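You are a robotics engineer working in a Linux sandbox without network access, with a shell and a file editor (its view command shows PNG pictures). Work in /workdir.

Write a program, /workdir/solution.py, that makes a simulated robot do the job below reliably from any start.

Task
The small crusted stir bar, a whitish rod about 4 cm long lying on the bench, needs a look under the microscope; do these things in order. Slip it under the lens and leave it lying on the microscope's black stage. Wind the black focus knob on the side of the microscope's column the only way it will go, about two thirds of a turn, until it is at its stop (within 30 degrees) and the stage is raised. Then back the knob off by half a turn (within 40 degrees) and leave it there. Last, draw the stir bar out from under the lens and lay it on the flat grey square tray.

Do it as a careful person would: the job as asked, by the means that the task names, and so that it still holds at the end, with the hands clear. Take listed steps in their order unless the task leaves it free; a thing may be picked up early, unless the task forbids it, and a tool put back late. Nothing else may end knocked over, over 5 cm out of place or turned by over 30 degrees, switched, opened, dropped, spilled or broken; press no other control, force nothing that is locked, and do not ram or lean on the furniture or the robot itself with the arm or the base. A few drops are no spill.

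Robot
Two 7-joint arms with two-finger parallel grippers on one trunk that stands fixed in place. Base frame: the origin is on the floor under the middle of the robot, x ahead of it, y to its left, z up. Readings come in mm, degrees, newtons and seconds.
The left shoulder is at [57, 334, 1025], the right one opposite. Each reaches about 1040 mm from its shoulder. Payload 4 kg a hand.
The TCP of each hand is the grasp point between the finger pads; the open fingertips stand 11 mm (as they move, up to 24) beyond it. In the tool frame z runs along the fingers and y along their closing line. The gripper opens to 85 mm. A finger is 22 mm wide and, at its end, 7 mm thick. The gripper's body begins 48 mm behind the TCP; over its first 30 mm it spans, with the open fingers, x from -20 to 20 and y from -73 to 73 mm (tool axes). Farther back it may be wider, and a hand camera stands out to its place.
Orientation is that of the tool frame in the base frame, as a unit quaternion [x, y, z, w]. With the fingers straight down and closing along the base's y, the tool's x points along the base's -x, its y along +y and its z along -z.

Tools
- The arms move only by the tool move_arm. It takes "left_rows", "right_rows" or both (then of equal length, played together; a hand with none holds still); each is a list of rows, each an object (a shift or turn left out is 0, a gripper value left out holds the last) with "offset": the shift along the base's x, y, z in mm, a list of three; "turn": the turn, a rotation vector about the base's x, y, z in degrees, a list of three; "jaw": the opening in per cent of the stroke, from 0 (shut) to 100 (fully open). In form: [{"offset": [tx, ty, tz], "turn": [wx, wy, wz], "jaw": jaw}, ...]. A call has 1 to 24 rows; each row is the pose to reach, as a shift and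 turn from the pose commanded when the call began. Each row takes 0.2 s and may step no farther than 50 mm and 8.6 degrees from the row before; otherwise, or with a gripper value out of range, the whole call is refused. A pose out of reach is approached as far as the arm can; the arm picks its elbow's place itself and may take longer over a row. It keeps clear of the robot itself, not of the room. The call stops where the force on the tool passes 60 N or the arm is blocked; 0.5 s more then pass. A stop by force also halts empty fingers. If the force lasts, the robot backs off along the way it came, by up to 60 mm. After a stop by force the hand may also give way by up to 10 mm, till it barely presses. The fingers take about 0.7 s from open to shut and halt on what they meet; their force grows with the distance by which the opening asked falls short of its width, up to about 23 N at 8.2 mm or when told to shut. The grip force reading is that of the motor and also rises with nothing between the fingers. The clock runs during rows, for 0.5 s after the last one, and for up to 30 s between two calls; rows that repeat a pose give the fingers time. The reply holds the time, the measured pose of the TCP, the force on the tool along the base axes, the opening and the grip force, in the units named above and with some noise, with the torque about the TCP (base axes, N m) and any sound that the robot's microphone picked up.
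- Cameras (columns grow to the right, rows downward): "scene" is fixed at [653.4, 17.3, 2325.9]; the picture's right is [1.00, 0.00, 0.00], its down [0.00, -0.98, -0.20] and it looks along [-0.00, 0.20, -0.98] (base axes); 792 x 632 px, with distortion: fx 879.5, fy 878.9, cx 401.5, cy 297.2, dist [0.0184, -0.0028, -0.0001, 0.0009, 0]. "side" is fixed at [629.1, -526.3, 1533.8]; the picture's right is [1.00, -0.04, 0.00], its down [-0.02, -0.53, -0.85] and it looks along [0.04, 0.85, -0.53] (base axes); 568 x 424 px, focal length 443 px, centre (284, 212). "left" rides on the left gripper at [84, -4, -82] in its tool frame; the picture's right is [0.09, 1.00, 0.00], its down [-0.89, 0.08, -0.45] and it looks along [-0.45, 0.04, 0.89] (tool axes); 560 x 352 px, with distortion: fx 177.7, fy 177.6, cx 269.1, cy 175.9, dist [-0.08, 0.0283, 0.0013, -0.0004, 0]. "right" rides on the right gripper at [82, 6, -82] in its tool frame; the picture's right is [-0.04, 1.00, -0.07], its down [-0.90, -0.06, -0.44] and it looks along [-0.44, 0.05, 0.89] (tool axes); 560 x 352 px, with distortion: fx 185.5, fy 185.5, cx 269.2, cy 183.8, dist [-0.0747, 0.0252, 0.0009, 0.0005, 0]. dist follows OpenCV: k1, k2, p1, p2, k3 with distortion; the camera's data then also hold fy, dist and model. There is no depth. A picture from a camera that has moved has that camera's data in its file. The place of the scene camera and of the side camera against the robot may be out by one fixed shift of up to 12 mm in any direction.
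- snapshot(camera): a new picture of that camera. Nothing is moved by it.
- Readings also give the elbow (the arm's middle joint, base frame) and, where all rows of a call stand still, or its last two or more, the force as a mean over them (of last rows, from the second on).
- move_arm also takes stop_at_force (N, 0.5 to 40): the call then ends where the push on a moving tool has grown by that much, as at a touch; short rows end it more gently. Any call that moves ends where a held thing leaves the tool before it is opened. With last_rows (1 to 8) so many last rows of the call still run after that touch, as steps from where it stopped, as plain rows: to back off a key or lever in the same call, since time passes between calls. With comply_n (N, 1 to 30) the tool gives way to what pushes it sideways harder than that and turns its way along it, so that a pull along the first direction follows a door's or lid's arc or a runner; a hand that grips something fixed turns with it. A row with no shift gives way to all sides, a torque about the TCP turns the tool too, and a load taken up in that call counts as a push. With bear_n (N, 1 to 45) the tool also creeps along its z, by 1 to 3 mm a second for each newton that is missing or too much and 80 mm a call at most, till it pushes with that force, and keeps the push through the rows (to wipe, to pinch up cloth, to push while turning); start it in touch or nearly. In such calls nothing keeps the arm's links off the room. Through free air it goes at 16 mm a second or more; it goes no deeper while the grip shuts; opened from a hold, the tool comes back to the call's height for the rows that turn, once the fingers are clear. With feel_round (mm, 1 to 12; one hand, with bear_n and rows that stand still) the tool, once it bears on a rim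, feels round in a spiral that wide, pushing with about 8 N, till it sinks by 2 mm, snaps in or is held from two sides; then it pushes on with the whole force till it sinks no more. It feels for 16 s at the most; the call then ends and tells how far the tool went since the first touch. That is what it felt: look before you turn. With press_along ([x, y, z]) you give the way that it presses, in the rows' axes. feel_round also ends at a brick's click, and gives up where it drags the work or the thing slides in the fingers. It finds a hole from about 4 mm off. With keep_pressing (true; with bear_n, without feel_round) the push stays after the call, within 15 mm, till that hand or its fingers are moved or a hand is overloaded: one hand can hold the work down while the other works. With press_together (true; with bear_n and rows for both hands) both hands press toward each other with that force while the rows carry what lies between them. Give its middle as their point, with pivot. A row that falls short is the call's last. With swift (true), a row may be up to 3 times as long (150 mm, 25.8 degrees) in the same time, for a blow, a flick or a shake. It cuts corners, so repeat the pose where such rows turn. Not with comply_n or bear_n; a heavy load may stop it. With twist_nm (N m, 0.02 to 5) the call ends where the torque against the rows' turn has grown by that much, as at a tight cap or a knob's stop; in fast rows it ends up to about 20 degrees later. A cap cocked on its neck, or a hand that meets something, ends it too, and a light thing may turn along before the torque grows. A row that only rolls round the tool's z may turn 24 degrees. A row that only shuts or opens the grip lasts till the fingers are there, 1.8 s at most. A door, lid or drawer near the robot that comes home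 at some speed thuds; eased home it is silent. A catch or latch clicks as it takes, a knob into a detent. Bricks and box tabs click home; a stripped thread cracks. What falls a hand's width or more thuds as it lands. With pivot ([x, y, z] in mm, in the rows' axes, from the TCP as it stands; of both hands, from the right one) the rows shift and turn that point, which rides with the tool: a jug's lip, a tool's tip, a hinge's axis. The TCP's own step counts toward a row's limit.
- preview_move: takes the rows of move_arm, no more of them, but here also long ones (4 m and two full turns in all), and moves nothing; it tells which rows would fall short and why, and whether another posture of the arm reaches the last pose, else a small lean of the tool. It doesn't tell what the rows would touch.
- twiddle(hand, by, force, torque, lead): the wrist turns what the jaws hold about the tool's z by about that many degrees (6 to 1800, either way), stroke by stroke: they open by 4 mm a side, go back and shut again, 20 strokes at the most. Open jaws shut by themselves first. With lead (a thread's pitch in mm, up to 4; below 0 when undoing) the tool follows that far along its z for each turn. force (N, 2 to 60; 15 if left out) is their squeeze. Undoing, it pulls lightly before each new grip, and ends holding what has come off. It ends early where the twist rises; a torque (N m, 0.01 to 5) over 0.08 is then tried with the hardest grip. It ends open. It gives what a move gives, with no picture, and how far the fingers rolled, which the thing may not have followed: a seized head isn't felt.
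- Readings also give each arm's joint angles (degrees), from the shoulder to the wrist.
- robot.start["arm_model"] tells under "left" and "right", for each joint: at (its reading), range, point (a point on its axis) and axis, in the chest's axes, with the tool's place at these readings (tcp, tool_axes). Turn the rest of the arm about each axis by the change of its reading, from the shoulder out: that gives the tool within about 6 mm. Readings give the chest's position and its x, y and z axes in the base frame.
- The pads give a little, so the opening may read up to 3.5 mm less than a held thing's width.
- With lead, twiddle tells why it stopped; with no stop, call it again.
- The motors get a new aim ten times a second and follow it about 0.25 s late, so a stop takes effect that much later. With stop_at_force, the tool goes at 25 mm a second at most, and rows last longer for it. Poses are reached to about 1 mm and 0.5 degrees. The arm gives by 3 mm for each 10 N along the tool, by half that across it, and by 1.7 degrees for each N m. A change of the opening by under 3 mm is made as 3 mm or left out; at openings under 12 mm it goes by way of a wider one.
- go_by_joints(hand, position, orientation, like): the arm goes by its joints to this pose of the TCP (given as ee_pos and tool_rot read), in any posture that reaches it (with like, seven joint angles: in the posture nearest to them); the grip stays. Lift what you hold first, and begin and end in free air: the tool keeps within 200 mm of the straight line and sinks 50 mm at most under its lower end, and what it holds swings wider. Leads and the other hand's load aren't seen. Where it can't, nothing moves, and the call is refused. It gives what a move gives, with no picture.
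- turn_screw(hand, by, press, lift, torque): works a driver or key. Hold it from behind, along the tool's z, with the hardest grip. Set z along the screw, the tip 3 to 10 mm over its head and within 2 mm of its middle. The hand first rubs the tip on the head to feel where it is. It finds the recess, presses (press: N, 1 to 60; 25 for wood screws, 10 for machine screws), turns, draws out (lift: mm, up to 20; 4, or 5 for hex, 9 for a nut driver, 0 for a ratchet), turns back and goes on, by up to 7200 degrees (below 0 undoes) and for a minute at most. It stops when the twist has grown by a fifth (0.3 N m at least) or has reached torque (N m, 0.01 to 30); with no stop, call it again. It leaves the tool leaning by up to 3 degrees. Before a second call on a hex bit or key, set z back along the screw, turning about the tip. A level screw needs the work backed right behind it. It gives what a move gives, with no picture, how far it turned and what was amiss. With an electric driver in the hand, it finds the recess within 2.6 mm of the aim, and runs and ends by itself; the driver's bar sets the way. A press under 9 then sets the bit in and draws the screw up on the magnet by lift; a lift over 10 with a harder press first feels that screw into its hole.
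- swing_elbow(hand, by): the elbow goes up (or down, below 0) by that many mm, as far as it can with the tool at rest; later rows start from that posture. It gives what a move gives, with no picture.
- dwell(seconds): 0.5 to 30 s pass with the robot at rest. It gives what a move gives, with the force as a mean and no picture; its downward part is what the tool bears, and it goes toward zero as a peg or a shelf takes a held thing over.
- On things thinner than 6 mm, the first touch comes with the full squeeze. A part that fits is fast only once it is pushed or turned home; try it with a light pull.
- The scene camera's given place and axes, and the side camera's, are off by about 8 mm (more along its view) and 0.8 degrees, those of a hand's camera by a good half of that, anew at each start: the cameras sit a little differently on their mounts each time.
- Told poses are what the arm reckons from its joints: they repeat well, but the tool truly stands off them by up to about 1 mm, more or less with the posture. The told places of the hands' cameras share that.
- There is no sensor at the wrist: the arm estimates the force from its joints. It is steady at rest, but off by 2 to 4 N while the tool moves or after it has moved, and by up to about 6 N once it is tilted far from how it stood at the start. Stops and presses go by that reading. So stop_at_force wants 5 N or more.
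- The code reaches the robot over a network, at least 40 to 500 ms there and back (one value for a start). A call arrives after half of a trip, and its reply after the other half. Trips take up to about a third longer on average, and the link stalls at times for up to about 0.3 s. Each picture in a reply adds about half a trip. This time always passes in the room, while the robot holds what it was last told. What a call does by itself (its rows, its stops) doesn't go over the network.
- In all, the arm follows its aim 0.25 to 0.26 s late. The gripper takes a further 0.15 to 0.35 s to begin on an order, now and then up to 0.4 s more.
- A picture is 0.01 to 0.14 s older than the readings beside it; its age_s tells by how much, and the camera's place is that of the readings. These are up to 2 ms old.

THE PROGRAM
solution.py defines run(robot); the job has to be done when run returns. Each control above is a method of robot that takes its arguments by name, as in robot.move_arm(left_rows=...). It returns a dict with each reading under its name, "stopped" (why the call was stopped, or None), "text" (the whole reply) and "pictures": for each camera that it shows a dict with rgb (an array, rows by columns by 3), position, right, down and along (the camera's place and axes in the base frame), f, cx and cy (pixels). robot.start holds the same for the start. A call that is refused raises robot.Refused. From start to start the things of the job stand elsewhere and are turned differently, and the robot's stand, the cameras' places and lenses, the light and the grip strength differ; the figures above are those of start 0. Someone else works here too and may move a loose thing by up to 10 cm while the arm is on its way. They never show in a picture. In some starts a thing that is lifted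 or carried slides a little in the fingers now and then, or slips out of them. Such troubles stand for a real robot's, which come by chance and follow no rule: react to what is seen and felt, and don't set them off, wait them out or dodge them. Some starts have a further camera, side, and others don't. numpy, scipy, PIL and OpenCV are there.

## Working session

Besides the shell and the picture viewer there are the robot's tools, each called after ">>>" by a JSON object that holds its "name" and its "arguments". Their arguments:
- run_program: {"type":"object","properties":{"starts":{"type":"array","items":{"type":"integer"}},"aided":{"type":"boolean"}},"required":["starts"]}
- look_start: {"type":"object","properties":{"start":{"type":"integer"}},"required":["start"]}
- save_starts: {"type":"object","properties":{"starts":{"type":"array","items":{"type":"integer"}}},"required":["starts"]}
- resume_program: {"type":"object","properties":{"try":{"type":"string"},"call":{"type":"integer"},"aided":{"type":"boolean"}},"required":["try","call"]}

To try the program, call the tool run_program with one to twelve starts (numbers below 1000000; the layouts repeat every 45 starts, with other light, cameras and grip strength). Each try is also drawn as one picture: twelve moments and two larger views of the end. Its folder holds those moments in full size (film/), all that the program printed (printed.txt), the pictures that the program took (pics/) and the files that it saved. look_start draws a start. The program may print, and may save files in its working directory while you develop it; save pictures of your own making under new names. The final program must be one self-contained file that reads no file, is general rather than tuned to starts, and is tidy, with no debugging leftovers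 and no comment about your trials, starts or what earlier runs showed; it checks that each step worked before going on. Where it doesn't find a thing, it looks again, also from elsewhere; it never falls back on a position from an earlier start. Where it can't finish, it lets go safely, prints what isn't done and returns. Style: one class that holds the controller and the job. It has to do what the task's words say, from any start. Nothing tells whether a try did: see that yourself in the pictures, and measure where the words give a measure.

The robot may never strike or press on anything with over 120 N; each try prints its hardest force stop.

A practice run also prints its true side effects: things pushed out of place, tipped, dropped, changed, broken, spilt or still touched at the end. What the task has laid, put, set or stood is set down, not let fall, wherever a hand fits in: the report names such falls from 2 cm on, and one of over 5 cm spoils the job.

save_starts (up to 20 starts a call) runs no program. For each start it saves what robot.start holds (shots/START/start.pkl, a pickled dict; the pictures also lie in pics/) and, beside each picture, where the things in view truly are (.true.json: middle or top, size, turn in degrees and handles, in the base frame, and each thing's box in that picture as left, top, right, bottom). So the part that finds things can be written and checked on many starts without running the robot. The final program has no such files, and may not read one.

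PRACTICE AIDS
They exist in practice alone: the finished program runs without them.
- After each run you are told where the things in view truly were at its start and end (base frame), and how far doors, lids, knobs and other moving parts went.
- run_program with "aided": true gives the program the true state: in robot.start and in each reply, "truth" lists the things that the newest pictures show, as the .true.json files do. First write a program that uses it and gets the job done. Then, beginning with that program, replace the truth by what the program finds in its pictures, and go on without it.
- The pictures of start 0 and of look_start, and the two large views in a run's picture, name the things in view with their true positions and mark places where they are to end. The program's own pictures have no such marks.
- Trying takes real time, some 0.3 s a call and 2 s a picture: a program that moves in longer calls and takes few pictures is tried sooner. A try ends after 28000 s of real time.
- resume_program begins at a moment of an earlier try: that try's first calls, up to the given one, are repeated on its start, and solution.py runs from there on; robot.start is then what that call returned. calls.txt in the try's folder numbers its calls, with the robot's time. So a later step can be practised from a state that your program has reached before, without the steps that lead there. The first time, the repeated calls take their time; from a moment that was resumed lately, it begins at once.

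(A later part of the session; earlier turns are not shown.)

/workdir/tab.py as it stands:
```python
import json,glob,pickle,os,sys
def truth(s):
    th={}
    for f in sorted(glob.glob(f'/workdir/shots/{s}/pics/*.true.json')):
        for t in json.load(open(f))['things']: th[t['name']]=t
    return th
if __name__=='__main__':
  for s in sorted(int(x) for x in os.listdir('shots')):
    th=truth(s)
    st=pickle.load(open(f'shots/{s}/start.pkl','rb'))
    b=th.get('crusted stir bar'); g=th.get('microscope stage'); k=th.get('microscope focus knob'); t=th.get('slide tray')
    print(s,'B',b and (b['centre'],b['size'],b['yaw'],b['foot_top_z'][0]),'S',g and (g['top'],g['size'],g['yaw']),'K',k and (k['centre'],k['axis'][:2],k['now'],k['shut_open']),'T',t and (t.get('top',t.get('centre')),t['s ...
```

>>> {"name": "run_program", "arguments": {"starts": [23057,23104,23150,23197,23244,23290,23336,23383,23429,23475,23521,23567]}}

```text
start 23057: the program ran to its end; ended at 496 s after 274 calls; force stops 0; side effects: none; picture: runs/029_start23057/film.png
truly, at the start (base frame, mm): crusted stir bar middle [619.0, 249.0, 846.0], turned -120.0 degrees; microscope stage top [938.0, 29.0, 972.0], turned -113.0 degrees; microscope focus knob middle [1013.0, -59.0, 992.0], turned to -0.0 degrees (shut 0.0, open 240.0); slide tray top [711.0, 17.0, 846.0], turned -9.0 degrees
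truly, at the end (base frame, mm): crusted stir bar middle [709.0, 16.0, 850.0], turned 155.0 degrees; microscope stage top [938.0, 29.0, 973.0], turned -113.0 degrees; microscope focus knob middle [1013.0, -59.0, 992.0], turned to 62.2 degrees (shut 0.0, open 240.0); slide tray top [711.0, 17.0, 846.0], turned -9.0 degrees
truly, parts that move: microscope focus knob turns from 0 (shut) to 240 (open) degrees: -0 at the start, -0 to 62.3 on the way, 62.2 at the end; electroporator voltage dial turns from 0 (shut) to 240 (open) degrees: 0 at the start, 0 to 0 on the way, 0 at the end; microscope capture key slides from 0 (shut) to 2 (open) mm: -0 at the start, -0 to -0 on the way, -0 at the end; microscope power switch turns from -10 (shut) to 10 (open) degrees: -10 at the start, -10 to -10 on the way, -10 at the end; colony counter power switch turns from -10 (shut) to 10 (open) degrees: -10 at the start, -10 to -10 on the way, -10 at the end; microscope stage carriage slides from 0 (shut) to 4 (open) mm: -0 at the start, -0 to 1 on the way, 1 at the end; first microscope bench cabinet top drawer slides from 0 (shut) to 430 (open) mm: 0 at the start, 0 to 0 on the way, 0 at the end; second microscope bench cabinet drawer slides from 0 (shut) to 430 (open) mm: 0 at the start, 0 to 0 on the way, 0 at the end
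Done: find the microscope
Done: lay the stir bar under the lens
Done: wind the focus knob to its stop
Done: back the knob off by half a turn
Done: lay the stir bar on the tray

start 23104: the program ran to its end; ended at 451 s after 230 calls; force stops 0; side effects: none; picture: runs/029_start23104/film.png
truly, at the start (base frame, mm): crusted stir bar middle [814.0, 366.0, 846.0], turned -105.0 degrees; microscope stage top [893.0, 22.0, 972.0], turned -115.0 degrees; microscope focus knob middle [964.0, -69.0, 992.0], turned to -0.0 degrees (shut 0.0, open 240.0); slide tray top [582.0, 104.0, 846.0], turned -18.0 degrees; purple lens cloth middle [559.0, -185.0, 845.0], its own corners [[505.0, -253.0, 848.0], [622.0, -237.0, 845.0], [612.0, -119.0, 847.0], [494.0, -136.0, 845.0]], 100% lying open; agar plate middle [548.0, 519.0, 850.0], turned -97.0 degrees; electroporation cuvette middle [589.0, -332.0, 867.0], turned -98.0 degrees
truly, at the end (base frame, mm): crusted stir bar middle [582.0, 103.0, 850.0], turned 122.0 degrees; microscope stage top [893.0, 22.0, 973.0], turned -115.0 degrees; microscope focus knob middle [964.0, -69.0, 992.0], turned to 64.8 degrees (shut 0.0, open 240.0); slide tray top [582.0, 104.0, 846.0], turned -18.0 degrees
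truly, parts that move: microscope focus knob turns from 0 (shut) to 240 (open) degrees: -0 at the start, -0 to 240 on the way, 64.8 at the end; electroporator voltage dial turns from 0 (shut) to 240 (open) degrees: 0 at the start, 0 to 0 on the way, 0 at the end; electroporator pulse key slides from 0 (shut) to 2 (open) mm: -0 at the start, -0 to -0 on the way, -0 at the end; electroporator power switch turns from -10 (shut) to 10 (open) degrees: -10 at the start, -10 to -10 on the way, -10 at the end; microscope capture key slides from 0 (shut) to 2 (open) mm: -0 at the start, -0 to -0 on the way, -0 at the end; microscope power switch turns from -10 (shut) to 10 (open) degrees: -10 at the start, -10 to -10 on the way, -10 at the end; microscope stage carriage slides from 0 (shut) to 4 (open) mm: -0 at the start, -0 to 4 on the way, 1.1 at the end; colony counter power switch turns from -10 (shut) to 10 (open) degrees: -10 at the start, -10 to -10 on the way, -10 at the end
Done: find the microscope
Done: lay the stir bar under the lens
Done: wind the focus knob to its stop
Done: back the knob off by half a turn
Done: lay the stir bar on the tray

start 23150: the program ran to its end; ended at 479 s after 264 calls; force stops 0; side effects: none; picture: runs/029_start23150/film.png
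truly, at the start (base frame, mm): crusted stir bar middle [687.0, 418.0, 846.0], turned -84.0 degrees; microscope stage top [876.0, 107.0, 972.0], turned -111.0 degrees; microscope focus knob middle [953.0, 21.0, 992.0], turned to -0.0 degrees (shut 0.0, open 240.0); slide tray top [567.0, 167.0, 846.0], turned -4.0 degrees; slide tray middle [567.0, 167.0, 845.0], turned -4.0 degrees; purple lens cloth middle [555.0, -120.0, 845.0], its own corners [[506.0, -192.0, 848.0], [622.0, -168.0, 845.0], [604.0, -51.0, 847.0], [488.0, -75.0, 845.0]], 100% lying open; agar plate middle [575.0, 485.0, 850.0], turned -61.0 degrees
truly, at the end (base frame, mm): crusted stir bar middle [565.0, 169.0, 850.0], turned 122.0 degrees; microscope stage top [876.0, 107.0, 973.0], turned -111.0 degrees; microscope focus knob middle [953.0, 21.0, 992.0], turned to 62.7 degrees (shut 0.0, open 240.0); slide tray top [567.0, 167.0, 846.0], turned -4.0 degrees
truly, parts that move: microscope focus knob turns from 0 (shut) to 240 (open) degrees: -0 at the start, -0 to 240 on the way, 62.7 at the end; colony counter power switch turns from -10 (shut) to 10 (open) degrees: -10 at the start, -10 to -10 on the way, -10 at the end; electroporator voltage dial turns from 0 (shut) to 240 (open) degrees: 0 at the start, 0 to 0 on the way, 0 at the end; electroporator pulse key slides from 0 (shut) to 2 (open) mm: -0 at the start, -0 to -0 on the way, -0 at the end; electroporator power switch turns from -10 (shut) to 10 (open) degrees: -10 at the start, -10 to -10 on the way, -10 at the end; microscope capture key slides from 0 (shut) to 2 (open) mm: -0 at the start, -0 to -0 on the way, -0 at the end; microscope power switch turns from -10 (shut) to 10 (open) degrees: -10 at the start, -10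 to -10 on the way, -10 at the end; microscope stage carriage slides from 0 (shut) to 4 (open) mm: -0 at the start, -0 to 4 on the way, 1 at the end
Done: find the microscope
Done: lay the stir bar under the lens
Done: wind the focus knob to its stop
Done: back the knob off by half a turn
Done: lay the stir bar on the tray

start 23197: the program ran to its end; ended at 498 s after 251 calls; force stops 0; side effects: none; picture: runs/029_start23197/film.png
truly, at the start (base frame, mm): crusted stir bar middle [591.0, 274.0, 848.0], turned 105.0 degrees; microscope stage top [879.0, -36.0, 974.0], turned -112.0 degrees; microscope focus knob middle [956.0, -123.0, 994.0], turned to -0.0 degrees (shut 0.0, open 240.0); slide tray top [533.0, -49.0, 848.0], turned -7.0 degrees; purple lens cloth middle [557.0, -262.0, 847.0], its own corners [[507.0, -333.0, 849.0], [624.0, -310.0, 847.0], [606.0, -193.0, 849.0], [490.0, -217.0, 847.0]], 100% lying open; slide tray middle [533.0, -49.0, 847.0], turned -7.0 degrees; electroporation cuvette middle [634.0, -422.0, 868.0], turned -77.0 degrees
truly, at the end (base frame, mm): crusted stir bar middle [536.0, -48.0, 852.0], turned -4.0 degrees; microscope stage top [879.0, -36.0, 975.0], turned -112.0 degrees; microscope focus knob middle [956.0, -123.0, 994.0], turned to 65.6 degrees (shut 0.0, open 240.0); slide tray top [533.0, -49.0, 848.0], turned -7.0 degrees
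truly, parts that move: microscope focus knob turns from 0 (shut) to 240 (open) degrees: -0 at the start, -0 to 240 on the way, 65.6 at the end; colony counter power switch turns from -10 (shut) to 10 (open) degrees: -10 at the start, -10 to -10 on the way, -10 at the end; electroporator voltage dial turns from 0 (shut) to 240 (open) degrees: 0 at the start, 0 to 0 on the way, 0 at the end; microscope power switch turns from -10 (shut) to 10 (open) degrees: -10 at the start, -10 to -10 on the way, -10 at the end; microscope capture key slides from 0 (shut) to 2 (open) mm: -0 at the start, -0 to -0 on the way, -0 at the end; microscope stage carriage slides from 0 (shut) to 4 (open) mm: -0 at the start, -0 to 4 on the way, 1.1 at the end; colony counter magnifier turns from 0 (shut) to 100 (open) degrees: 0 at the start, 0 to 0 on the way, 0 at the end; colony counter zero key slides from 0 (shut) to 2 (open) mm: -0 at the start, -0 to -0 on the way, -0 at the end
Done: find the microscope
Done: lay the stir bar under the lens
Done: wind the focus knob to its stop
Done: back the knob off by half a turn
Done: lay the stir bar on the tray

start 23244: the program ran to its end; ended at 491 s after 259 calls; force stops 0; side effects: none; picture: runs/029_start23244/film.png
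truly, at the start (base frame, mm): crusted stir bar middle [679.0, 182.0, 857.0], turned -81.0 degrees; microscope stage top [872.0, 115.0, 983.0], turned -113.0 degrees; microscope focus knob middle [947.0, 27.0, 1003.0], turned to -0.0 degrees (shut 0.0, open 240.0); slide tray top [520.0, 101.0, 857.0], turned 2.0 degrees; slide tray middle [520.0, 101.0, 856.0], turned 2.0 degrees; agar plate middle [513.0, 437.0, 861.0], turned -37.0 degrees; purple lens cloth middle [545.0, -103.0, 856.0], its own corners [[494.0, -173.0, 858.0], [610.0, -152.0, 856.0], [596.0, -35.0, 858.0], [479.0, -56.0, 856.0]], 100% lying open; electroporation cuvette middle [531.0, -288.0, 877.0], turned -54.0 degrees; agar plate middle [665.0, 457.0, 892.0], turned 28.0 degrees; agar plate middle [665.0, 454.0, 876.0], turned -9.0 degrees
truly, at the end (base frame, mm): crusted stir bar middle [516.0, 100.0, 861.0], turned -72.0 degrees; microscope stage top [872.0, 115.0, 984.0], turned -113.0 degrees; microscope focus knob middle [947.0, 27.0, 1003.0], turned to 62.7 degrees (shut 0.0, open 240.0); slide tray top [520.0, 101.0, 857.0], turned 2.0 degrees
truly, parts that move: microscope focus knob turns from 0 (shut) to 240 (open) degrees: -0 at the start, -0 to 240 on the way, 62.7 at the end; colony counter power switch turns from -10 (shut) to 10 (open) degrees: -10 at the start, -10 to -10 on the way, -10 at the end; electroporator voltage dial turns from 0 (shut) to 240 (open) degrees: 0 at the start, 0 to 0 on the way, 0 at the end; electroporator pulse key slides from 0 (shut) to 2 (open) mm: -0 at the start, -0 to -0 on the way, -0 at the end; electroporator power switch turns from -10 (shut) to 10 (open) degrees: -10 at the start, -10 to -10 on the way, -10 at the end; microscope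 capture key slides from 0 (shut) to 2 (open) mm: -0 at the start, -0 to -0 on the way, -0 at the end; microscope power switch turns from -10 (shut) to 10 (open) degrees: -10 at the start, -10 to -10 on the way, -10 at the end; microscope stage carriage slides from 0 (shut) to 4 (open) mm: -0 at the start, -0 to 4 on the way, 1 at the end
Done: find the microscope
Done: lay the stir bar under the lens
Done: wind the focus knob to its stop
Done: back the knob off by half a turn
Done: lay the stir bar on the tray

start 23290: the program ran to its end; ended at 608 s after 281 calls; force stops 0; side effects: none; picture: runs/029_start23290/film.png
truly, at the start (base frame, mm): crusted stir bar middle [587.0, 580.0, 851.0], turned 128.0 degrees; microscope stage top [851.0, 158.0, 977.0], turned -105.0 degrees; microscope focus knob middle [937.0, 80.0, 997.0], turned to -0.0 degrees (shut 0.0, open 240.0); slide tray top [524.0, 189.0, 851.0], turned -3.0 degrees; purple lens cloth middle [556.0, -102.0, 850.0], its own corners [[515.0, -178.0, 853.0], [627.0, -142.0, 850.0], [597.0, -28.0, 852.0], [484.0, -64.0, 850.0]], 100% lying open; slide tray middle [524.0, 189.0, 850.0], turned -3.0 degrees; agar plate middle [445.0, 527.0, 855.0], turned -56.0 degrees; electroporation cuvette middle [597.0, -323.0, 872.0], turned -103.0 degrees
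truly, at the end (base frame, mm): crusted stir bar middle [520.0, 187.0, 855.0], turned 117.0 degrees; microscope stage top [851.0, 158.0, 978.0], turned -105.0 degrees; microscope focus knob middle [937.0, 80.0, 997.0], turned to 65.6 degrees (shut 0.0, open 240.0); slide tray top [524.0, 189.0, 851.0], turned -3.0 degrees; agar plate middle [445.0, 527.0, 855.0], turned -56.0 degrees
truly, parts that move: microscope focus knob turns from 0 (shut) to 240 (open) degrees: -0 at the start, -0 to 240 on the way, 65.6 at the end; colony counter power switch turns from -10 (shut) to 10 (open) degrees: -10 at the start, -10 to -10 on the way, -10 at the end; electroporator voltage dial turns from 0 (shut) to 240 (open) degrees: 0 at the start, 0 to 0 on the way, 0 at the end; electroporator pulse key slides from 0 (shut) to 2 (open) mm: -0 at the start, -0 to -0 on the way, -0 at the end; microscope capture key slides from 0 (shut) to 2 (open) mm: -0 at the start, -0 to -0 on the way, -0 at the end; microscope power switch turns from -10 (shut) to 10 (open) degrees: -10 at the start, -10 to -10 on the way, -10 at the end; microscope stage carriage slides from 0 (shut) to 4 (open) mm: -0 at the start, -0 to 4 on the way, 1.1 at the end; colony counter magnifier turns from 0 (shut) to 100 (open) degrees: 0 at the start, 0 to 0 on the way, 0 at the end
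Done: find the microscope
Trying again: the stir bar isn't where it was.
Done: lay the stir bar under the lens
Done: wind the focus knob to its stop
Done: back the knob off by half a turn
Done: lay the stir bar on the tray

start 23336: the program ran to its end; ended at 499 s after 250 calls; force stops 0; side effects: none; picture: runs/029_start23336/film.png
truly, at the start (base frame, mm): crusted stir bar middle [723.0, 218.0, 852.0], turned -86.0 degrees; microscope stage top [929.0, -34.0, 978.0], turned -117.0 degrees; microscope focus knob middle [997.0, -128.0, 998.0], turned to -0.0 degrees (shut 0.0, open 240.0); slide tray top [621.0, -65.0, 852.0], turned 12.0 degrees; purple lens cloth middle [587.0, -228.0, 851.0], its own corners [[530.0, -295.0, 853.0], [648.0, -283.0, 851.0], [642.0, -165.0, 853.0], [524.0, -177.0, 851.0]], 100% lying open; slide tray middle [621.0, -65.0, 851.0], turned 12.0 degrees; electroporation cuvette middle [636.0, -468.0, 872.0], turned -90.0 degrees
truly, at the end (base frame, mm): crusted stir bar middle [620.0, -66.0, 856.0], turned -175.0 degrees; microscope stage top [929.0, -34.0, 979.0], turned -117.0 degrees; microscope focus knob middle [997.0, -128.0, 998.0], turned to 61.6 degrees (shut 0.0, open 240.0); slide tray top [621.0, -65.0, 852.0], turned 12.0 degrees
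truly, parts that move: microscope focus knob turns from 0 (shut) to 240 (open) degrees: -0 at the start, -0 to 238.7 on the way, 61.6 at the end; electroporator voltage dial turns from 0 (shut) to 240 (open) degrees: 0 at the start, 0 to 0 on the way, 0 at the end; electroporator pulse key slides from 0 (shut) to 2 (open) mm: -0 at the start, -0 to -0 on the way, -0 at the end; microscope capture key slides from 0 (shut) to 2 (open) mm: -0 at the start, -0 to -0 on the way, -0 at the end; microscope power switch turns from -10 (shut) to 10 (open) degrees: -10 at the start, -10 to -10 on the way, -10 at the end; microscope stage carriage slides from 0 (shut) to 4 (open) mm: -0 at the start, -0 to 4 on the way, 1 at the end; colony counter power switch turns from -10 (shut) to 10 (open) degrees: -10 at the start, -10 to -10 on the way, -10 at the end; second microscope bench cabinet drawer slides from 0 (shut) to 430 (open) mm: 0 at the start, 0 to 0 on the way, 0 at the end
Done: find the microscope
Done: lay the stir bar under the lens
Done: wind the focus knob to its stop
Done: back the knob off by half a turn
Done: lay the stir bar on the tray

start 23383: the program ran to its end; ended at 543 s after 248 calls; force stops 0; side effects: none; picture: runs/029_start23383/film.png
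truly, at the start (base frame, mm): crusted stir bar middle [695.0, 71.0, 846.0], turned -2.0 degrees; microscope stage top [889.0, 59.0, 972.0], turned -115.0 degrees; microscope focus knob middle [960.0, -32.0, 992.0], turned to -0.0 degrees (shut 0.0, open 240.0); slide tray top [522.0, 58.0, 846.0], turned 0.0 degrees; purple lens cloth middle [555.0, -148.0, 845.0], its own corners [[501.0, -216.0, 848.0], [618.0, -200.0, 845.0], [608.0, -82.0, 847.0], [490.0, -99.0, 845.0]], 100% lying open; slide tray middle [522.0, 58.0, 845.0], turned 0.0 degrees; electroporation cuvette middle [550.0, -396.0, 867.0], turned -88.0 degrees
truly, at the end (base frame, mm): crusted stir bar middle [526.0, 58.0, 850.0], turned -70.0 degrees; microscope stage top [889.0, 59.0, 973.0], turned -115.0 degrees; microscope focus knob middle [960.0, -32.0, 992.0], turned to 62.6 degrees (shut 0.0, open 240.0); slide tray top [522.0, 58.0, 846.0], turned 0.0 degrees
truly, parts that move: microscope focus knob turns from 0 (shut) to 240 (open) degrees: -0 at the start, -0 to 240 on the way, 62.6 at the end; electroporator voltage dial turns from 0 (shut) to 240 (open) degrees: 0 at the start, 0 to 0 on the way, 0 at the end; electroporator pulse key slides from 0 (shut) to 2 (open) mm: -0 at the start, -0 to -0 on the way, -0 at the end; electroporator power switch turns from -10 (shut) to 10 (open) degrees: -10 at the start, -10 to -10 on the way, -10 at the end; microscope capture key slides from 0 (shut) to 2 (open) mm: -0 at the start, -0 to -0 on the way, -0 at the end; microscope power switch turns from -10 (shut) to 10 (open) degrees: -10 at the start, -10 to -10 on the way, -10 at the end; microscope stage carriage slides from 0 (shut) to 4 (open) mm: -0 at the start, -0 to 4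 on the way, 1 at the end; colony counter power switch turns from -10 (shut) to 10 (open) degrees: -10 at the start, -10 to -10 on the way, -10 at the end
Done: find the microscope
Done: lay the stir bar under the lens
Done: wind the focus knob to its stop
Done: back the knob off by half a turn
Trying again: the stir bar isn't where it was.
Done: lay the stir bar on the tray

start 23429: the program ran to its end; ended at 604 s after 314 calls; force stops 0; side effects: none; picture: runs/029_start23429/film.png
truly, at the start (base frame, mm): crusted stir bar middle [532.0, 405.0, 845.0], turned -69.0 degrees; microscope stage top [870.0, 125.0, 970.0], turned -112.0 degrees; microscope focus knob middle [947.0, 38.0, 990.0], turned to -0.0 degrees (shut 0.0, open 240.0); slide tray top [533.0, 101.0, 844.0], turned -17.0 degrees; purple lens cloth middle [548.0, -101.0, 844.0], its own corners [[499.0, -172.0, 846.0], [615.0, -149.0, 844.0], [597.0, -32.0, 845.0], [481.0, -56.0, 843.0]], 100% lying open; slide tray middle [533.0, 101.0, 843.0], turned -17.0 degrees; electroporation cuvette middle [564.0, -348.0, 865.0], turned -45.0 degrees; microscope power switch middle [745.0, 97.0, 877.0], turned to -10.0 degrees (shut -10.0, open 10.0)
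truly, at the end (base frame, mm): 
truly, parts that move: microscope focus knob turns from 0 (shut) to 240 (open) degrees: -0 at the start, -0 to 240 on the way, 63.7 at the end; microscope power switch turns from -10 (shut) to 10 (open) degrees: -10 at the start, -10 to -10 on the way, -10 at the end; colony counter power switch turns from -10 (shut) to 10 (open) degrees: -10 at the start, -10 to -10 on the way, -10 at the end; electroporator voltage dial turns from 0 (shut) to 240 (open) degrees: 0 at the start, 0 to 0 on the way, 0 at the end; electroporator pulse key slides from 0 (shut) to 2 (open) mm: -0 at the start, -0 to -0 on the way, -0 at the end; electroporator power switch turns from -10 (shut) to 10 (open) degrees: -10 at the start, -10 to -10 on the way, -10 at the end; microscope capture key slides from 0 (shut) to 2 (open) mm: -0 at the start, -0 to -0 on the way, -0 at the end; microscope stage carriage slides from 0 (shut) to 4 (open) mm: -0 at the start, -0 to 4 on the way, 1.1 at the end
Done: find the microscope
Done: lay the stir bar under the lens
Done: wind the focus knob to its stop
Done: back the knob off by half a turn
Trying again: the stir bar slipped out of the fingers.
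Trying again: the stir bar slipped out of the fingers.
Trying again: the stir bar slipped out of the fingers.
Done: lay the stir bar on the tray

start 23475: the program ran to its end; ended at 501 s after 274 calls; force stops 0; side effects: none; picture: runs/029_start23475/film.png
truly, at the start (base frame, mm): crusted stir bar middle [766.0, 322.0, 849.0], turned 108.0 degrees; microscope stage top [898.0, 53.0, 975.0], turned -113.0 degrees; microscope focus knob middle [973.0, -35.0, 995.0], turned to -0.0 degrees (shut 0.0, open 240.0); slide tray top [586.0, 127.0, 849.0], turned 8.0 degrees; purple lens cloth middle [572.0, -166.0, 848.0], its own corners [[521.0, -237.0, 851.0], [637.0, -216.0, 848.0], [622.0, -99.0, 850.0], [506.0, -120.0, 848.0]], 100% lying open; electroporation cuvette middle [553.0, -378.0, 870.0], turned -40.0 degrees
truly, at the end (base frame, mm): crusted stir bar middle [582.0, 125.0, 853.0], turned 124.0 degrees; microscope stage top [898.0, 53.0, 976.0], turned -113.0 degrees; microscope focus knob middle [973.0, -35.0, 995.0], turned to 64.0 degrees (shut 0.0, open 240.0); slide tray top [586.0, 127.0, 849.0], turned 8.0 degrees
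truly, parts that move: microscope focus knob turns from 0 (shut) to 240 (open) degrees: -0 at the start, -0 to 239.3 on the way, 64 at the end; electroporator voltage dial turns from 0 (shut) to 240 (open) degrees: 0 at the start, 0 to 0 on the way, 0 at the end; electroporator pulse key slides from 0 (shut) to 2 (open) mm: -0 at the start, -0 to -0 on the way, -0 at the end; colony counter power switch turns from -10 (shut) to 10 (open) degrees: -10 at the start, -10 to -10 on the way, -10 at the end; microscope capture key slides from 0 (shut) to 2 (open) mm: -0 at the start, -0 to -0 on the way, -0 at the end; microscope power switch turns from -10 (shut) to 10 (open) degrees: -10 at the start, -10 to -10 on the way, -10 at the end; microscope stage carriage slides from 0 (shut) to 4 (open) mm: -0 at the start, -0 to 4 on the way, 1.1 at the end; colony counter magnifier turns from 0 (shut) to 100 (open) degrees: 0 at the start, 0 to 0 on the way, 0 at the end
Done: find the microscope
Trying again: the stir bar slipped out of the fingers.
Done: lay the stir bar under the lens
Done: wind the focus knob to its stop
Done: back the knob off by half a turn
Done: lay the stir bar on the tray

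start 23521: the program ran to its end; ended at 1035 s after 496 calls; force stops 0; side effects: none; picture: runs/029_start23521/film.png
truly, at the start (base frame, mm): crusted stir bar middle [781.0, 177.0, 862.0], turned 18.0 degrees; microscope stage top [935.0, -30.0, 988.0], turned -116.0 degrees; microscope focus knob middle [1004.0, -123.0, 1008.0], turned to -0.0 degrees (shut 0.0, open 240.0); slide tray top [546.0, -19.0, 862.0], turned -4.0 degrees; slide tray middle [546.0, -19.0, 861.0], turned -4.0 degrees; agar plate middle [578.0, 317.0, 866.0], turned -104.0 degrees; purple lens cloth middle [595.0, -229.0, 861.0], its own corners [[540.0, -296.0, 864.0], [657.0, -282.0, 861.0], [650.0, -165.0, 863.0], [532.0, -178.0, 861.0]], 100% lying open
truly, at the end (base frame, mm): crusted stir bar middle [781.0, 177.0, 862.0], turned 18.0 degrees; microscope stage top [935.0, -30.0, 988.0], turned -116.0 degrees; microscope focus knob middle [1004.0, -123.0, 1008.0], turned to -0.0 degrees (shut 0.0, open 240.0); slide tray top [546.0, -19.0, 862.0], turned -4.0 degrees
truly, parts that move: microscope focus knob turns from 0 (shut) to 240 (open) degrees: -0 at the start, -0 to -0 on the way, -0 at the end; electroporator voltage dial turns from 0 (shut) to 240 (open) degrees: 0 at the start, 0 to 0 on the way, 0 at the end; electroporator pulse key slides from 0 (shut) to 2 (open) mm: -0 at the start, -0 to -0 on the way, -0 at the end; microscope capture key slides from 0 (shut) to 2 (open) mm: -0 at the start, -0 to -0 on the way, -0 at the end; microscope power switch turns from -10 (shut) to 10 (open) degrees: -10 at the start, -10 to -10 on the way, -10 at the end; colony counter power switch turns from -10 (shut) to 10 (open) degrees: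 -10 at the start, -10 to -10 on the way, -10 at the end; microscope stage carriage slides from 0 (shut) to 4 (open) mm: -0 at the start, -0 to -0 on the way, -0 at the end; colony counter zero key slides from 0 (shut) to 2 (open) mm: -0 at the start, -0 to -0 on the way, -0 at the end
Done: find the microscope
Trying again: the tray is nowhere to be seen.
Trying again: the tray is nowhere to be seen.
Trying again: the tray is nowhere to be seen.
Trying again: the tray is nowhere to be seen.
Trying again: the tray is nowhere to be seen.
Trying again: the tray is nowhere to be seen.
Trying again: the tray is nowhere to be seen.
Trying again: the tray is nowhere to be seen.
Trying again: the tray is nowhere to be seen.
Trying again: the tray is nowhere to be seen.
Trying again: the tray is nowhere to be seen.
Trying again: the tray is nowhere to be seen.
Giving up: too many setbacks. Not done: lay the stir bar under the lens; wind the focus knob to its stop; back the knob off by half a turn; lay the stir bar on the tray.

start 23567: the program ran to its end; ended at 415 s after 234 calls; force stops 0; side effects: none; picture: runs/029_start23567/film.png
truly, at the start (base frame, mm): crusted stir bar middle [544.0, 256.0, 855.0], turned 121.0 degrees; microscope stage top [870.0, 25.0, 981.0], turned -117.0 degrees; microscope focus knob middle [938.0, -69.0, 1001.0], turned to -0.0 degrees (shut 0.0, open 240.0); slide tray top [566.0, 94.0, 855.0], turned 13.0 degrees; purple lens cloth middle [528.0, -169.0, 854.0], its own corners [[471.0, -235.0, 857.0], [589.0, -223.0, 854.0], [583.0, -105.0, 856.0], [465.0, -117.0, 854.0]], 100% lying open; slide tray middle [566.0, 94.0, 854.0], turned 13.0 degrees; electroporation cuvette middle [579.0, -421.0,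 876.0], turned -144.0 degrees; microscope power switch middle [743.0, 9.0, 888.0], turned to -10.0 degrees (shut -10.0, open 10.0)
truly, at the end (base frame, mm): crusted stir bar middle [561.0, 97.0, 859.0], turned 120.0 degrees; microscope focus knob middle [938.0, -69.0, 1001.0], turned to 62.8 degrees (shut 0.0, open 240.0); slide tray top [566.0, 94.0, 855.0], turned 13.0 degrees
truly, parts that move: microscope focus knob turns from 0 (shut) to 240 (open) degrees: -0 at the start, -0 to 238.9 on the way, 62.8 at the end; microscope power switch turns from -10 (shut) to 10 (open) degrees: -10 at the start, -10 to -10 on the way, -10 at the end; electroporator voltage dial turns from 0 (shut) to 240 (open) degrees: 0 at the start, 0 to 0 on the way, 0 at the end; electroporator pulse key slides from 0 (shut) to 2 (open) mm: -0 at the start, -0 to -0 on the way, -0 at the end; electroporator power switch turns from -10 (shut) to 10 (open) degrees: -10 at the start, -10 to -10 on the way, -10 at the end; electroporator lid turns from 0 (shut) to 92 (open) degrees: -0 at the start, -0 to -0 on the way, -0 at the end; microscope capture key slides from 0 (shut) to 2 (open) mm: -0 at the start, -0 to -0 on the way, -0 at the end; colony counter power switch turns from -10 (shut) to 10 (open) degrees: -10 at the start, -10 to -10 on the way, -10 at the end
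Done: find the microscope
Done: lay the stir bar under the lens
Done: wind the focus knob to its stop
Done: back the knob off by half a turn
Done: lay the stir bar on the tray
```

```bash
cd /workdir; ls runs/029_start23521/pics | grep png | head -24 | tr '\n' ' '
```

```text
000_left.png 000_right.png 000_scene.png 000_side.png 011_scene.png 019_left.png 023_left.png 027_left.png 031_left.png 038_scene.png 039_side.png 040_scene.png 041_scene.png 042_side.png 048_left.png 061_left.png 072_right.png 084_right.png 090_scene.png 091_scene.png 092_side.png 098_left.png 109_left.png 119_right.png 
```

View /workdir/runs/029_start23521/film.png

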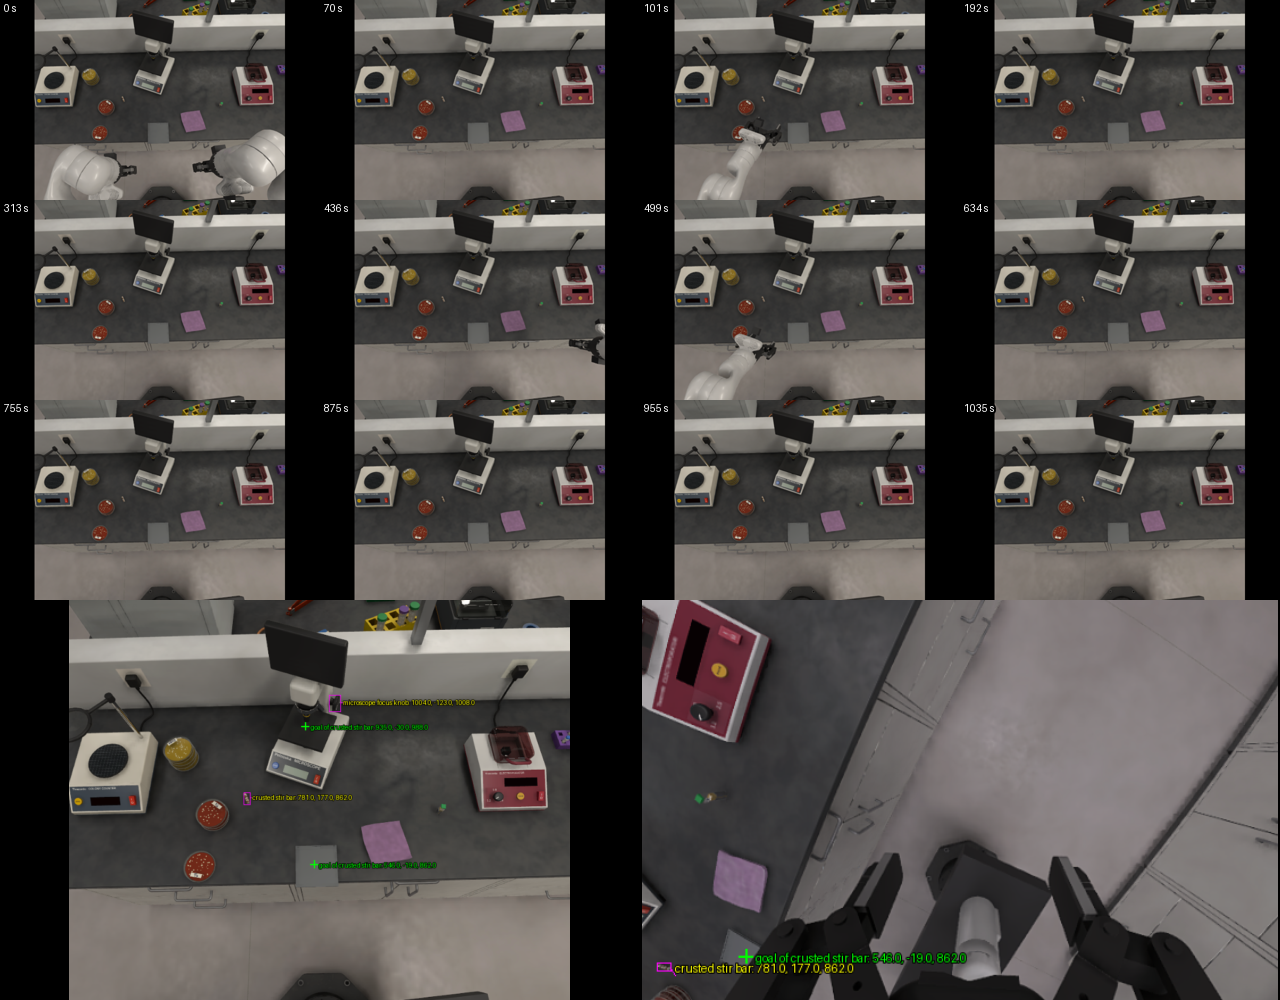

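View /workdir/runs/029_start23429/film.png

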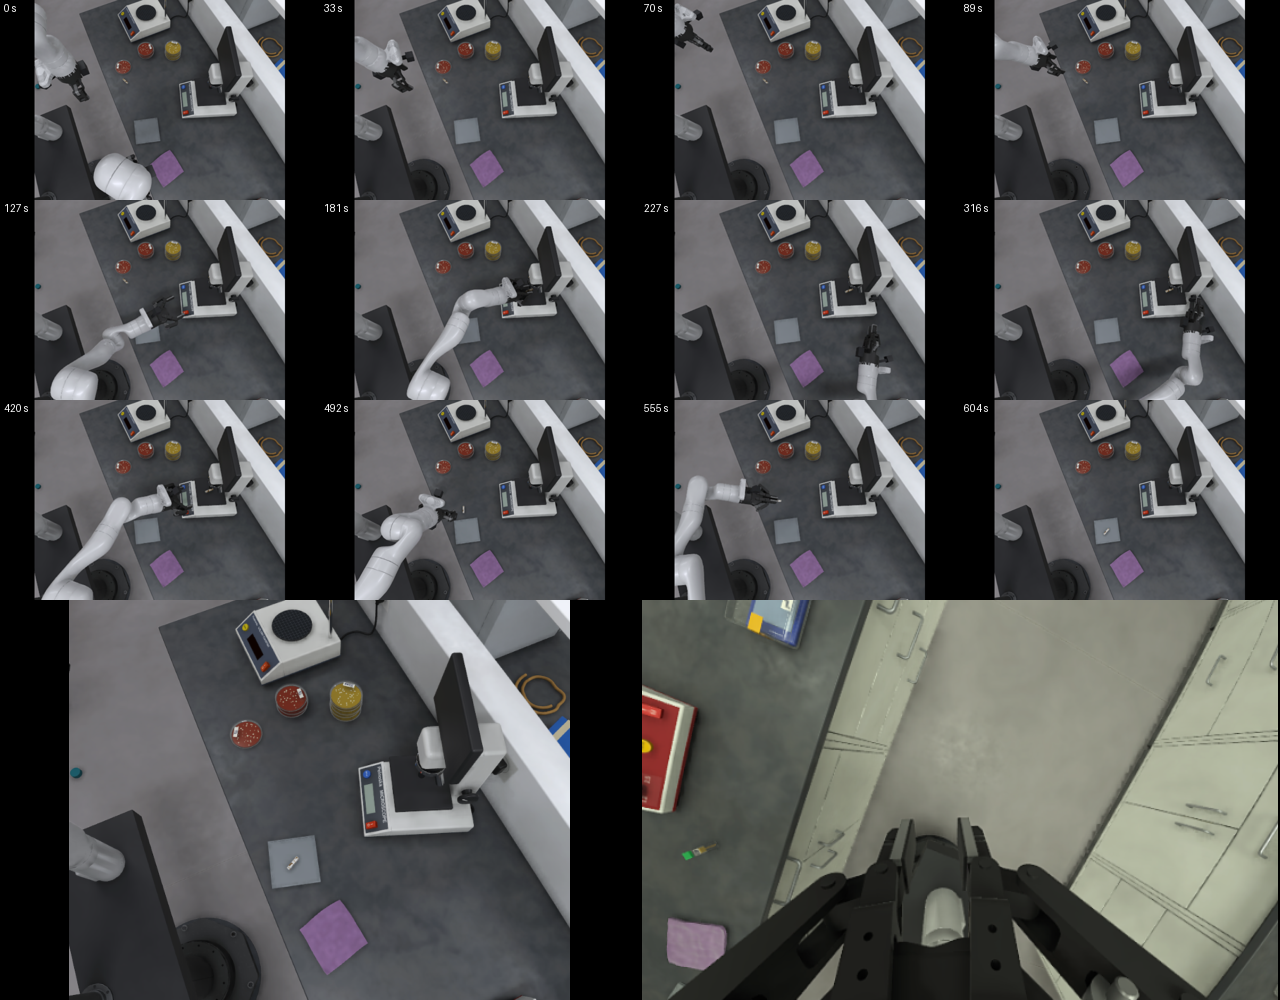

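```bash
cd /workdir && ls *.py | tr '\n' ' '; cat geo.py ed.py; grep -l "find_trays\|spot_tray" t*.py; cat t18.py; ls shots | wc -l; nproc; df -h . | tail -1
```

```text
a1.py cal.py devlib.py e1.py e2.py ed.py fit0.py geo.py grip.py hooks.py lg.py main.py mc.py mock.py mont.py ortho.py scan.py show.py solution.py t1.py t10.py t11.py t12.py t13.py t14.py t15.py t16.py t17.py t18.py t2.py t3.py t4.py t5.py t6.py t7.py t8.py t9.py tab.py v1.py v2.py v3.py v4.py v5.py v6.py v7.py v8.py ver.py x1.py x2.py x3.py import numpy as np,cv2,pickle,json
from tab import truth
def load(s): return pickle.load(open(f'/workdir/shots/{s}/start.pkl','rb'))
def proj(c,P):
    P=np.asarray(P,float); d=P-np.array(c['position'])
    x=d@np.array(c['right']);y=d@np.array(c['down']);z=d@np.array(c['along'])
    x=x/z;y=y/z
    if 'dist' in c:
        k1,k2,p1,p2,k3=c['dist'];r=x*x+y*y;g=1+k1*r+k2*r*r+k3*r**3
        x,y=x*g+2*p1*x*y+p2*(r+2*x*x),y*g+p1*(r+2*y*y)+2*p2*x*y
    return np.stack([c['cx']+c['f']*x,c['cy']+c.get('fy',c['f'])*y],-1)
def ray(c,uv):
    uv=np.asarray(uv,float)
    xd=(uv[...,0]-c['cx'])/c['f'];yd=(uv[...,1]-c['cy'])/c.get('fy',c['f'])
    x,y=xd.copy(),yd.copy()
    if 'dist' in c:
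        k1,k2,p1,p2,k3=c['dist']
        for _ in range(30):
            r=x*x+y*y;g=1+k1*r+k2*r*r+k3*r**3
            x,y=(xd-2*p1*x*y-p2*(r+2*x*x))/g,(yd-p1*(r+2*y*y)-2*p2*x*y)/g
    d=x[...,None]*np.array(c['right'])+y[...,None]*np.array(c['down'])+np.array(c['along'])
    return d/np.linalg.norm(d,axis=-1,keepdims=True)
s = open('/workdir/main.py').read()
def rep(a, b):
    global s
    assert s.count(a) == 1, (s.count(a), a)
    s = s.replace(a, b)
def between(a, b, new):
    global s
    assert s.count(a) == 1, (s.count(a), a)
    i = s.index(a); j = s.index(b, i + len(a))
    s = s[:i] + new + s[j:]
def save(): open('/workdir/main.py', 'w').write(s)
t1.py
t18.py
t4.py
from lg import *
import glob,json
def errs(v,s,tray):
    out=[]
    for mode in (0,1):
        v['mount']=np.zeros(6)
        if mode: sh=fit_microscope([v],s,0,10,(4,4,3,2,2),locate_microscope(v,s)[0])[1]
        else: sh=fit_microscope([v],s,0,10,(20,12,6,3,2,2))[1]
        T=find_trays(v,tray,110,3.0);out+=[sh,np.linalg.norm(T[0][1]-tray) if T else np.nan]
    return out
R=[]
for n in range(60):
    st=pickle.load(open(f'shots/{n}/start.pkl','rb'));v=dict(st['pictures']['scene'],stage_rise=0.)
    v['colour']=neutral_colours(v['rgb']);v['grey']=v['colour'].mean(2);v['clear']=np.ones(v['grey'].shape,np.float32)
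    T=[]
    for f in glob.glob(f'shots/{n}/**/*.true.json',recursive=True):
        t=json.load(open(f));T+=t.get('things',[]) if isinstance(t,dict) else t
    g=lambda name:next(t for t in T if t['name']==name)
    try: a=g('microscope stage');b=g('slide tray')
    except StopIteration: continue
    pos=lambda t:np.array(t.get('top') or t['centre'],float)
    s=np.append(pos(a),a['yaw']);tray=pos(b);tray[2]=s[2]-126
    R.append([n]+errs(v,s,tray))
R=np.array(R);print(len(R),np.nanmin(R,0),np.nanmean(R,0),np.nanmax(R,0));print(R[(R[:,1]<.7)|(R[:,3]<.7)|(R[:,4]>8)])
e=[e for e in log('022_start261') if e['tag']=='get_bearings'][0];print(errs(e['view'],e['scope'],np.array([637,90,860.])))
60
2
/dev/vda        252G  5.9G   76G   8% /
```

>>> {"name": "save_starts", "arguments": {"starts": [23521,30001,30002,30003,30004,30005,30006,30007,30008,30009,30010,30011,30012,30013,30014,30015,30016,30017,30018,30019]}}

```text
shots/23521: start.pkl, pics/000_scene.true.json, pics/000_right.true.json, pics/000_left.true.json, pics/000_side.true.json
shots/30001: start.pkl, pics/000_scene.true.json, pics/000_right.true.json, pics/000_left.true.json, pics/000_side.true.json
shots/30002: start.pkl, pics/000_scene.true.json, pics/000_right.true.json, pics/000_left.true.json, pics/000_side.true.json
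shots/30003: start.pkl, pics/000_scene.true.json, pics/000_right.true.json, pics/000_left.true.json, pics/000_side.true.json
shots/30004: start.pkl, pics/000_scene.true.json, pics/000_right.true.json, pics/000_left.true.json, pics/000_side.true.json
shots/30005: start.pkl, pics/000_scene.true.json, pics/000_right.true.json, pics/000_left.true.json, pics/000_side.true.json
shots/30006: start.pkl, pics/000_scene.true.json, pics/000_right.true.json, pics/000_left.true.json, pics/000_side.true.json
shots/30007: start.pkl, pics/000_scene.true.json, pics/000_right.true.json, pics/000_left.true.json, pics/000_side.true.json
shots/30008: start.pkl, pics/000_scene.true.json, pics/000_right.true.json, pics/000_left.true.json, pics/000_side.true.json
shots/30009: start.pkl, pics/000_scene.true.json, pics/000_right.true.json, pics/000_left.true.json, pics/000_side.true.json
shots/30010: start.pkl, pics/000_scene.true.json, pics/000_right.true.json, pics/000_left.true.json, pics/000_side.true.json
shots/30011: start.pkl, pics/000_scene.true.json, pics/000_right.true.json, pics/000_left.true.json, pics/000_side.true.json
shots/30012: start.pkl, pics/000_scene.true.json, pics/000_right.true.json, pics/000_left.true.json, pics/000_side.true.json
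shots/30013: start.pkl, pics/000_scene.true.json, pics/000_right.true.json, pics/000_left.true.json, pics/000_side.true.json
shots/30014: start.pkl, pics/000_scene.true.json, pics/000_right.true.json, pics/000_left.true.json, pics/000_side.true.json
shots/30015: start.pkl, pics/000_scene.true.json, pics/000_right.true.json, pics/000_left.true.json, pics/000_side.true.json
shots/30016: start.pkl, pics/000_scene.true.json, pics/000_right.true.json, pics/000_left.true.json, pics/000_side.true.json
shots/30017: start.pkl, pics/000_scene.true.json, pics/000_right.true.json, pics/000_left.true.json, pics/000_side.true.json
shots/30018: start.pkl, pics/000_scene.true.json, pics/000_right.true.json, pics/000_left.true.json, pics/000_side.true.json
shots/30019: start.pkl, pics/000_scene.true.json, pics/000_right.true.json, pics/000_left.true.json, pics/000_side.true.json
```

>>> {"name": "save_starts", "arguments": {"starts": [30020,30021,30022,30023,30024,30025,30026,30027,30028,30029,30030,30031,30032,30033,30034,30035,30036,30037,30038,30039]}}

```text
shots/30020: start.pkl, pics/000_scene.true.json, pics/000_right.true.json, pics/000_left.true.json, pics/000_side.true.json
shots/30021: start.pkl, pics/000_scene.true.json, pics/000_right.true.json, pics/000_left.true.json, pics/000_side.true.json
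shots/30022: start.pkl, pics/000_scene.true.json, pics/000_right.true.json, pics/000_left.true.json, pics/000_side.true.json
shots/30023: start.pkl, pics/000_scene.true.json, pics/000_right.true.json, pics/000_left.true.json, pics/000_side.true.json
shots/30024: start.pkl, pics/000_scene.true.json, pics/000_right.true.json, pics/000_left.true.json, pics/000_side.true.json
shots/30025: start.pkl, pics/000_scene.true.json, pics/000_right.true.json, pics/000_left.true.json, pics/000_side.true.json
shots/30026: start.pkl, pics/000_scene.true.json, pics/000_right.true.json, pics/000_left.true.json, pics/000_side.true.json
shots/30027: start.pkl, pics/000_scene.true.json, pics/000_right.true.json, pics/000_left.true.json, pics/000_side.true.json
shots/30028: start.pkl, pics/000_scene.true.json, pics/000_right.true.json, pics/000_left.true.json, pics/000_side.true.json
shots/30029: start.pkl, pics/000_scene.true.json, pics/000_right.true.json, pics/000_left.true.json, pics/000_side.true.json
shots/30030: start.pkl, pics/000_scene.true.json, pics/000_right.true.json, pics/000_left.true.json, pics/000_side.true.json
shots/30031: start.pkl, pics/000_scene.true.json, pics/000_right.true.json, pics/000_left.true.json, pics/000_side.true.json
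shots/30032: start.pkl, pics/000_scene.true.json, pics/000_right.true.json, pics/000_left.true.json, pics/000_side.true.json
shots/30033: start.pkl, pics/000_scene.true.json, pics/000_right.true.json, pics/000_left.true.json, pics/000_side.true.json
shots/30034: start.pkl, pics/000_scene.true.json, pics/000_right.true.json, pics/000_left.true.json, pics/000_side.true.json
shots/30035: start.pkl, pics/000_scene.true.json, pics/000_right.true.json, pics/000_left.true.json, pics/000_side.true.json
shots/30036: start.pkl, pics/000_scene.true.json, pics/000_right.true.json, pics/000_left.true.json, pics/000_side.true.json
shots/30037: start.pkl, pics/000_scene.true.json, pics/000_right.true.json, pics/000_left.true.json, pics/000_side.true.json
shots/30038: start.pkl, pics/000_scene.true.json, pics/000_right.true.json, pics/000_left.true.json, pics/000_side.true.json
shots/30039: start.pkl, pics/000_scene.true.json, pics/000_right.true.json, pics/000_left.true.json, pics/000_side.true.json
```

>>> {"name": "save_starts", "arguments": {"starts": [30040,30041,30042,30043,30044,30045,30046,30047,30048,30049,30050,30051,30052,30053,30054,30055,30056,30057,30058,30059]}}

```text
shots/30040: start.pkl, pics/000_scene.true.json, pics/000_right.true.json, pics/000_left.true.json, pics/000_side.true.json
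shots/30041: start.pkl, pics/000_scene.true.json, pics/000_right.true.json, pics/000_left.true.json, pics/000_side.true.json
shots/30042: start.pkl, pics/000_scene.true.json, pics/000_right.true.json, pics/000_left.true.json, pics/000_side.true.json
shots/30043: start.pkl, pics/000_scene.true.json, pics/000_right.true.json, pics/000_left.true.json, pics/000_side.true.json
shots/30044: start.pkl, pics/000_scene.true.json, pics/000_right.true.json, pics/000_left.true.json, pics/000_side.true.json
shots/30045: start.pkl, pics/000_scene.true.json, pics/000_right.true.json, pics/000_left.true.json, pics/000_side.true.json
shots/30046: start.pkl, pics/000_scene.true.json, pics/000_right.true.json, pics/000_left.true.json, pics/000_side.true.json
shots/30047: start.pkl, pics/000_scene.true.json, pics/000_right.true.json, pics/000_left.true.json, pics/000_side.true.json
shots/30048: start.pkl, pics/000_scene.true.json, pics/000_right.true.json, pics/000_left.true.json, pics/000_side.true.json
shots/30049: start.pkl, pics/000_scene.true.json, pics/000_right.true.json, pics/000_left.true.json, pics/000_side.true.json
shots/30050: start.pkl, pics/000_scene.true.json, pics/000_right.true.json, pics/000_left.true.json, pics/000_side.true.json
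shots/30051: start.pkl, pics/000_scene.true.json, pics/000_right.true.json, pics/000_left.true.json, pics/000_side.true.json
shots/30052: start.pkl, pics/000_scene.true.json, pics/000_right.true.json, pics/000_left.true.json, pics/000_side.true.json
shots/30053: start.pkl, pics/000_scene.true.json, pics/000_right.true.json, pics/000_left.true.json, pics/000_side.true.json
shots/30054: start.pkl, pics/000_scene.true.json, pics/000_right.true.json, pics/000_left.true.json, pics/000_side.true.json
shots/30055: start.pkl, pics/000_scene.true.json, pics/000_right.true.json, pics/000_left.true.json, pics/000_side.true.json
shots/30056: start.pkl, pics/000_scene.true.json, pics/000_right.true.json, pics/000_left.true.json, pics/000_side.true.json
shots/30057: start.pkl, pics/000_scene.true.json, pics/000_right.true.json, pics/000_left.true.json, pics/000_side.true.json
shots/30058: start.pkl, pics/000_scene.true.json, pics/000_right.true.json, pics/000_left.true.json, pics/000_side.true.json
shots/30059: start.pkl, pics/000_scene.true.json, pics/000_right.true.json, pics/000_left.true.json, pics/000_side.true.json
```

>>> {"name": "save_starts", "arguments": {"starts": [30060,30061,30062,30063,30064,30065,30066,30067,30068,30069,30070,30071,30072,30073,30074,30075,30076,30077,30078,30079]}}

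```text
shots/30060: start.pkl, pics/000_scene.true.json, pics/000_right.true.json, pics/000_left.true.json, pics/000_side.true.json
shots/30061: start.pkl, pics/000_scene.true.json, pics/000_right.true.json, pics/000_left.true.json, pics/000_side.true.json
shots/30062: start.pkl, pics/000_scene.true.json, pics/000_right.true.json, pics/000_left.true.json, pics/000_side.true.json
shots/30063: start.pkl, pics/000_scene.true.json, pics/000_right.true.json, pics/000_left.true.json, pics/000_side.true.json
shots/30064: start.pkl, pics/000_scene.true.json, pics/000_right.true.json, pics/000_left.true.json, pics/000_side.true.json
shots/30065: start.pkl, pics/000_scene.true.json, pics/000_right.true.json, pics/000_left.true.json, pics/000_side.true.json
shots/30066: start.pkl, pics/000_scene.true.json, pics/000_right.true.json, pics/000_left.true.json, pics/000_side.true.json
shots/30067: start.pkl, pics/000_scene.true.json, pics/000_right.true.json, pics/000_left.true.json, pics/000_side.true.json
shots/30068: start.pkl, pics/000_scene.true.json, pics/000_right.true.json, pics/000_left.true.json, pics/000_side.true.json
shots/30069: start.pkl, pics/000_scene.true.json, pics/000_right.true.json, pics/000_left.true.json, pics/000_side.true.json
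shots/30070: start.pkl, pics/000_scene.true.json, pics/000_right.true.json, pics/000_left.true.json, pics/000_side.true.json
shots/30071: start.pkl, pics/000_scene.true.json, pics/000_right.true.json, pics/000_left.true.json, pics/000_side.true.json
shots/30072: start.pkl, pics/000_scene.true.json, pics/000_right.true.json, pics/000_left.true.json, pics/000_side.true.json
shots/30073: start.pkl, pics/000_scene.true.json, pics/000_right.true.json, pics/000_left.true.json, pics/000_side.true.json
shots/30074: start.pkl, pics/000_scene.true.json, pics/000_right.true.json, pics/000_left.true.json, pics/000_side.true.json
shots/30075: start.pkl, pics/000_scene.true.json, pics/000_right.true.json, pics/000_left.true.json, pics/000_side.true.json
shots/30076: start.pkl, pics/000_scene.true.json, pics/000_right.true.json, pics/000_left.true.json, pics/000_side.true.json
shots/30077: start.pkl, pics/000_scene.true.json, pics/000_right.true.json, pics/000_left.true.json, pics/000_side.true.json
shots/30078: start.pkl, pics/000_scene.true.json, pics/000_right.true.json, pics/000_left.true.json, pics/000_side.true.json
shots/30079: start.pkl, pics/000_scene.true.json, pics/000_right.true.json, pics/000_left.true.json, pics/000_side.true.json
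```

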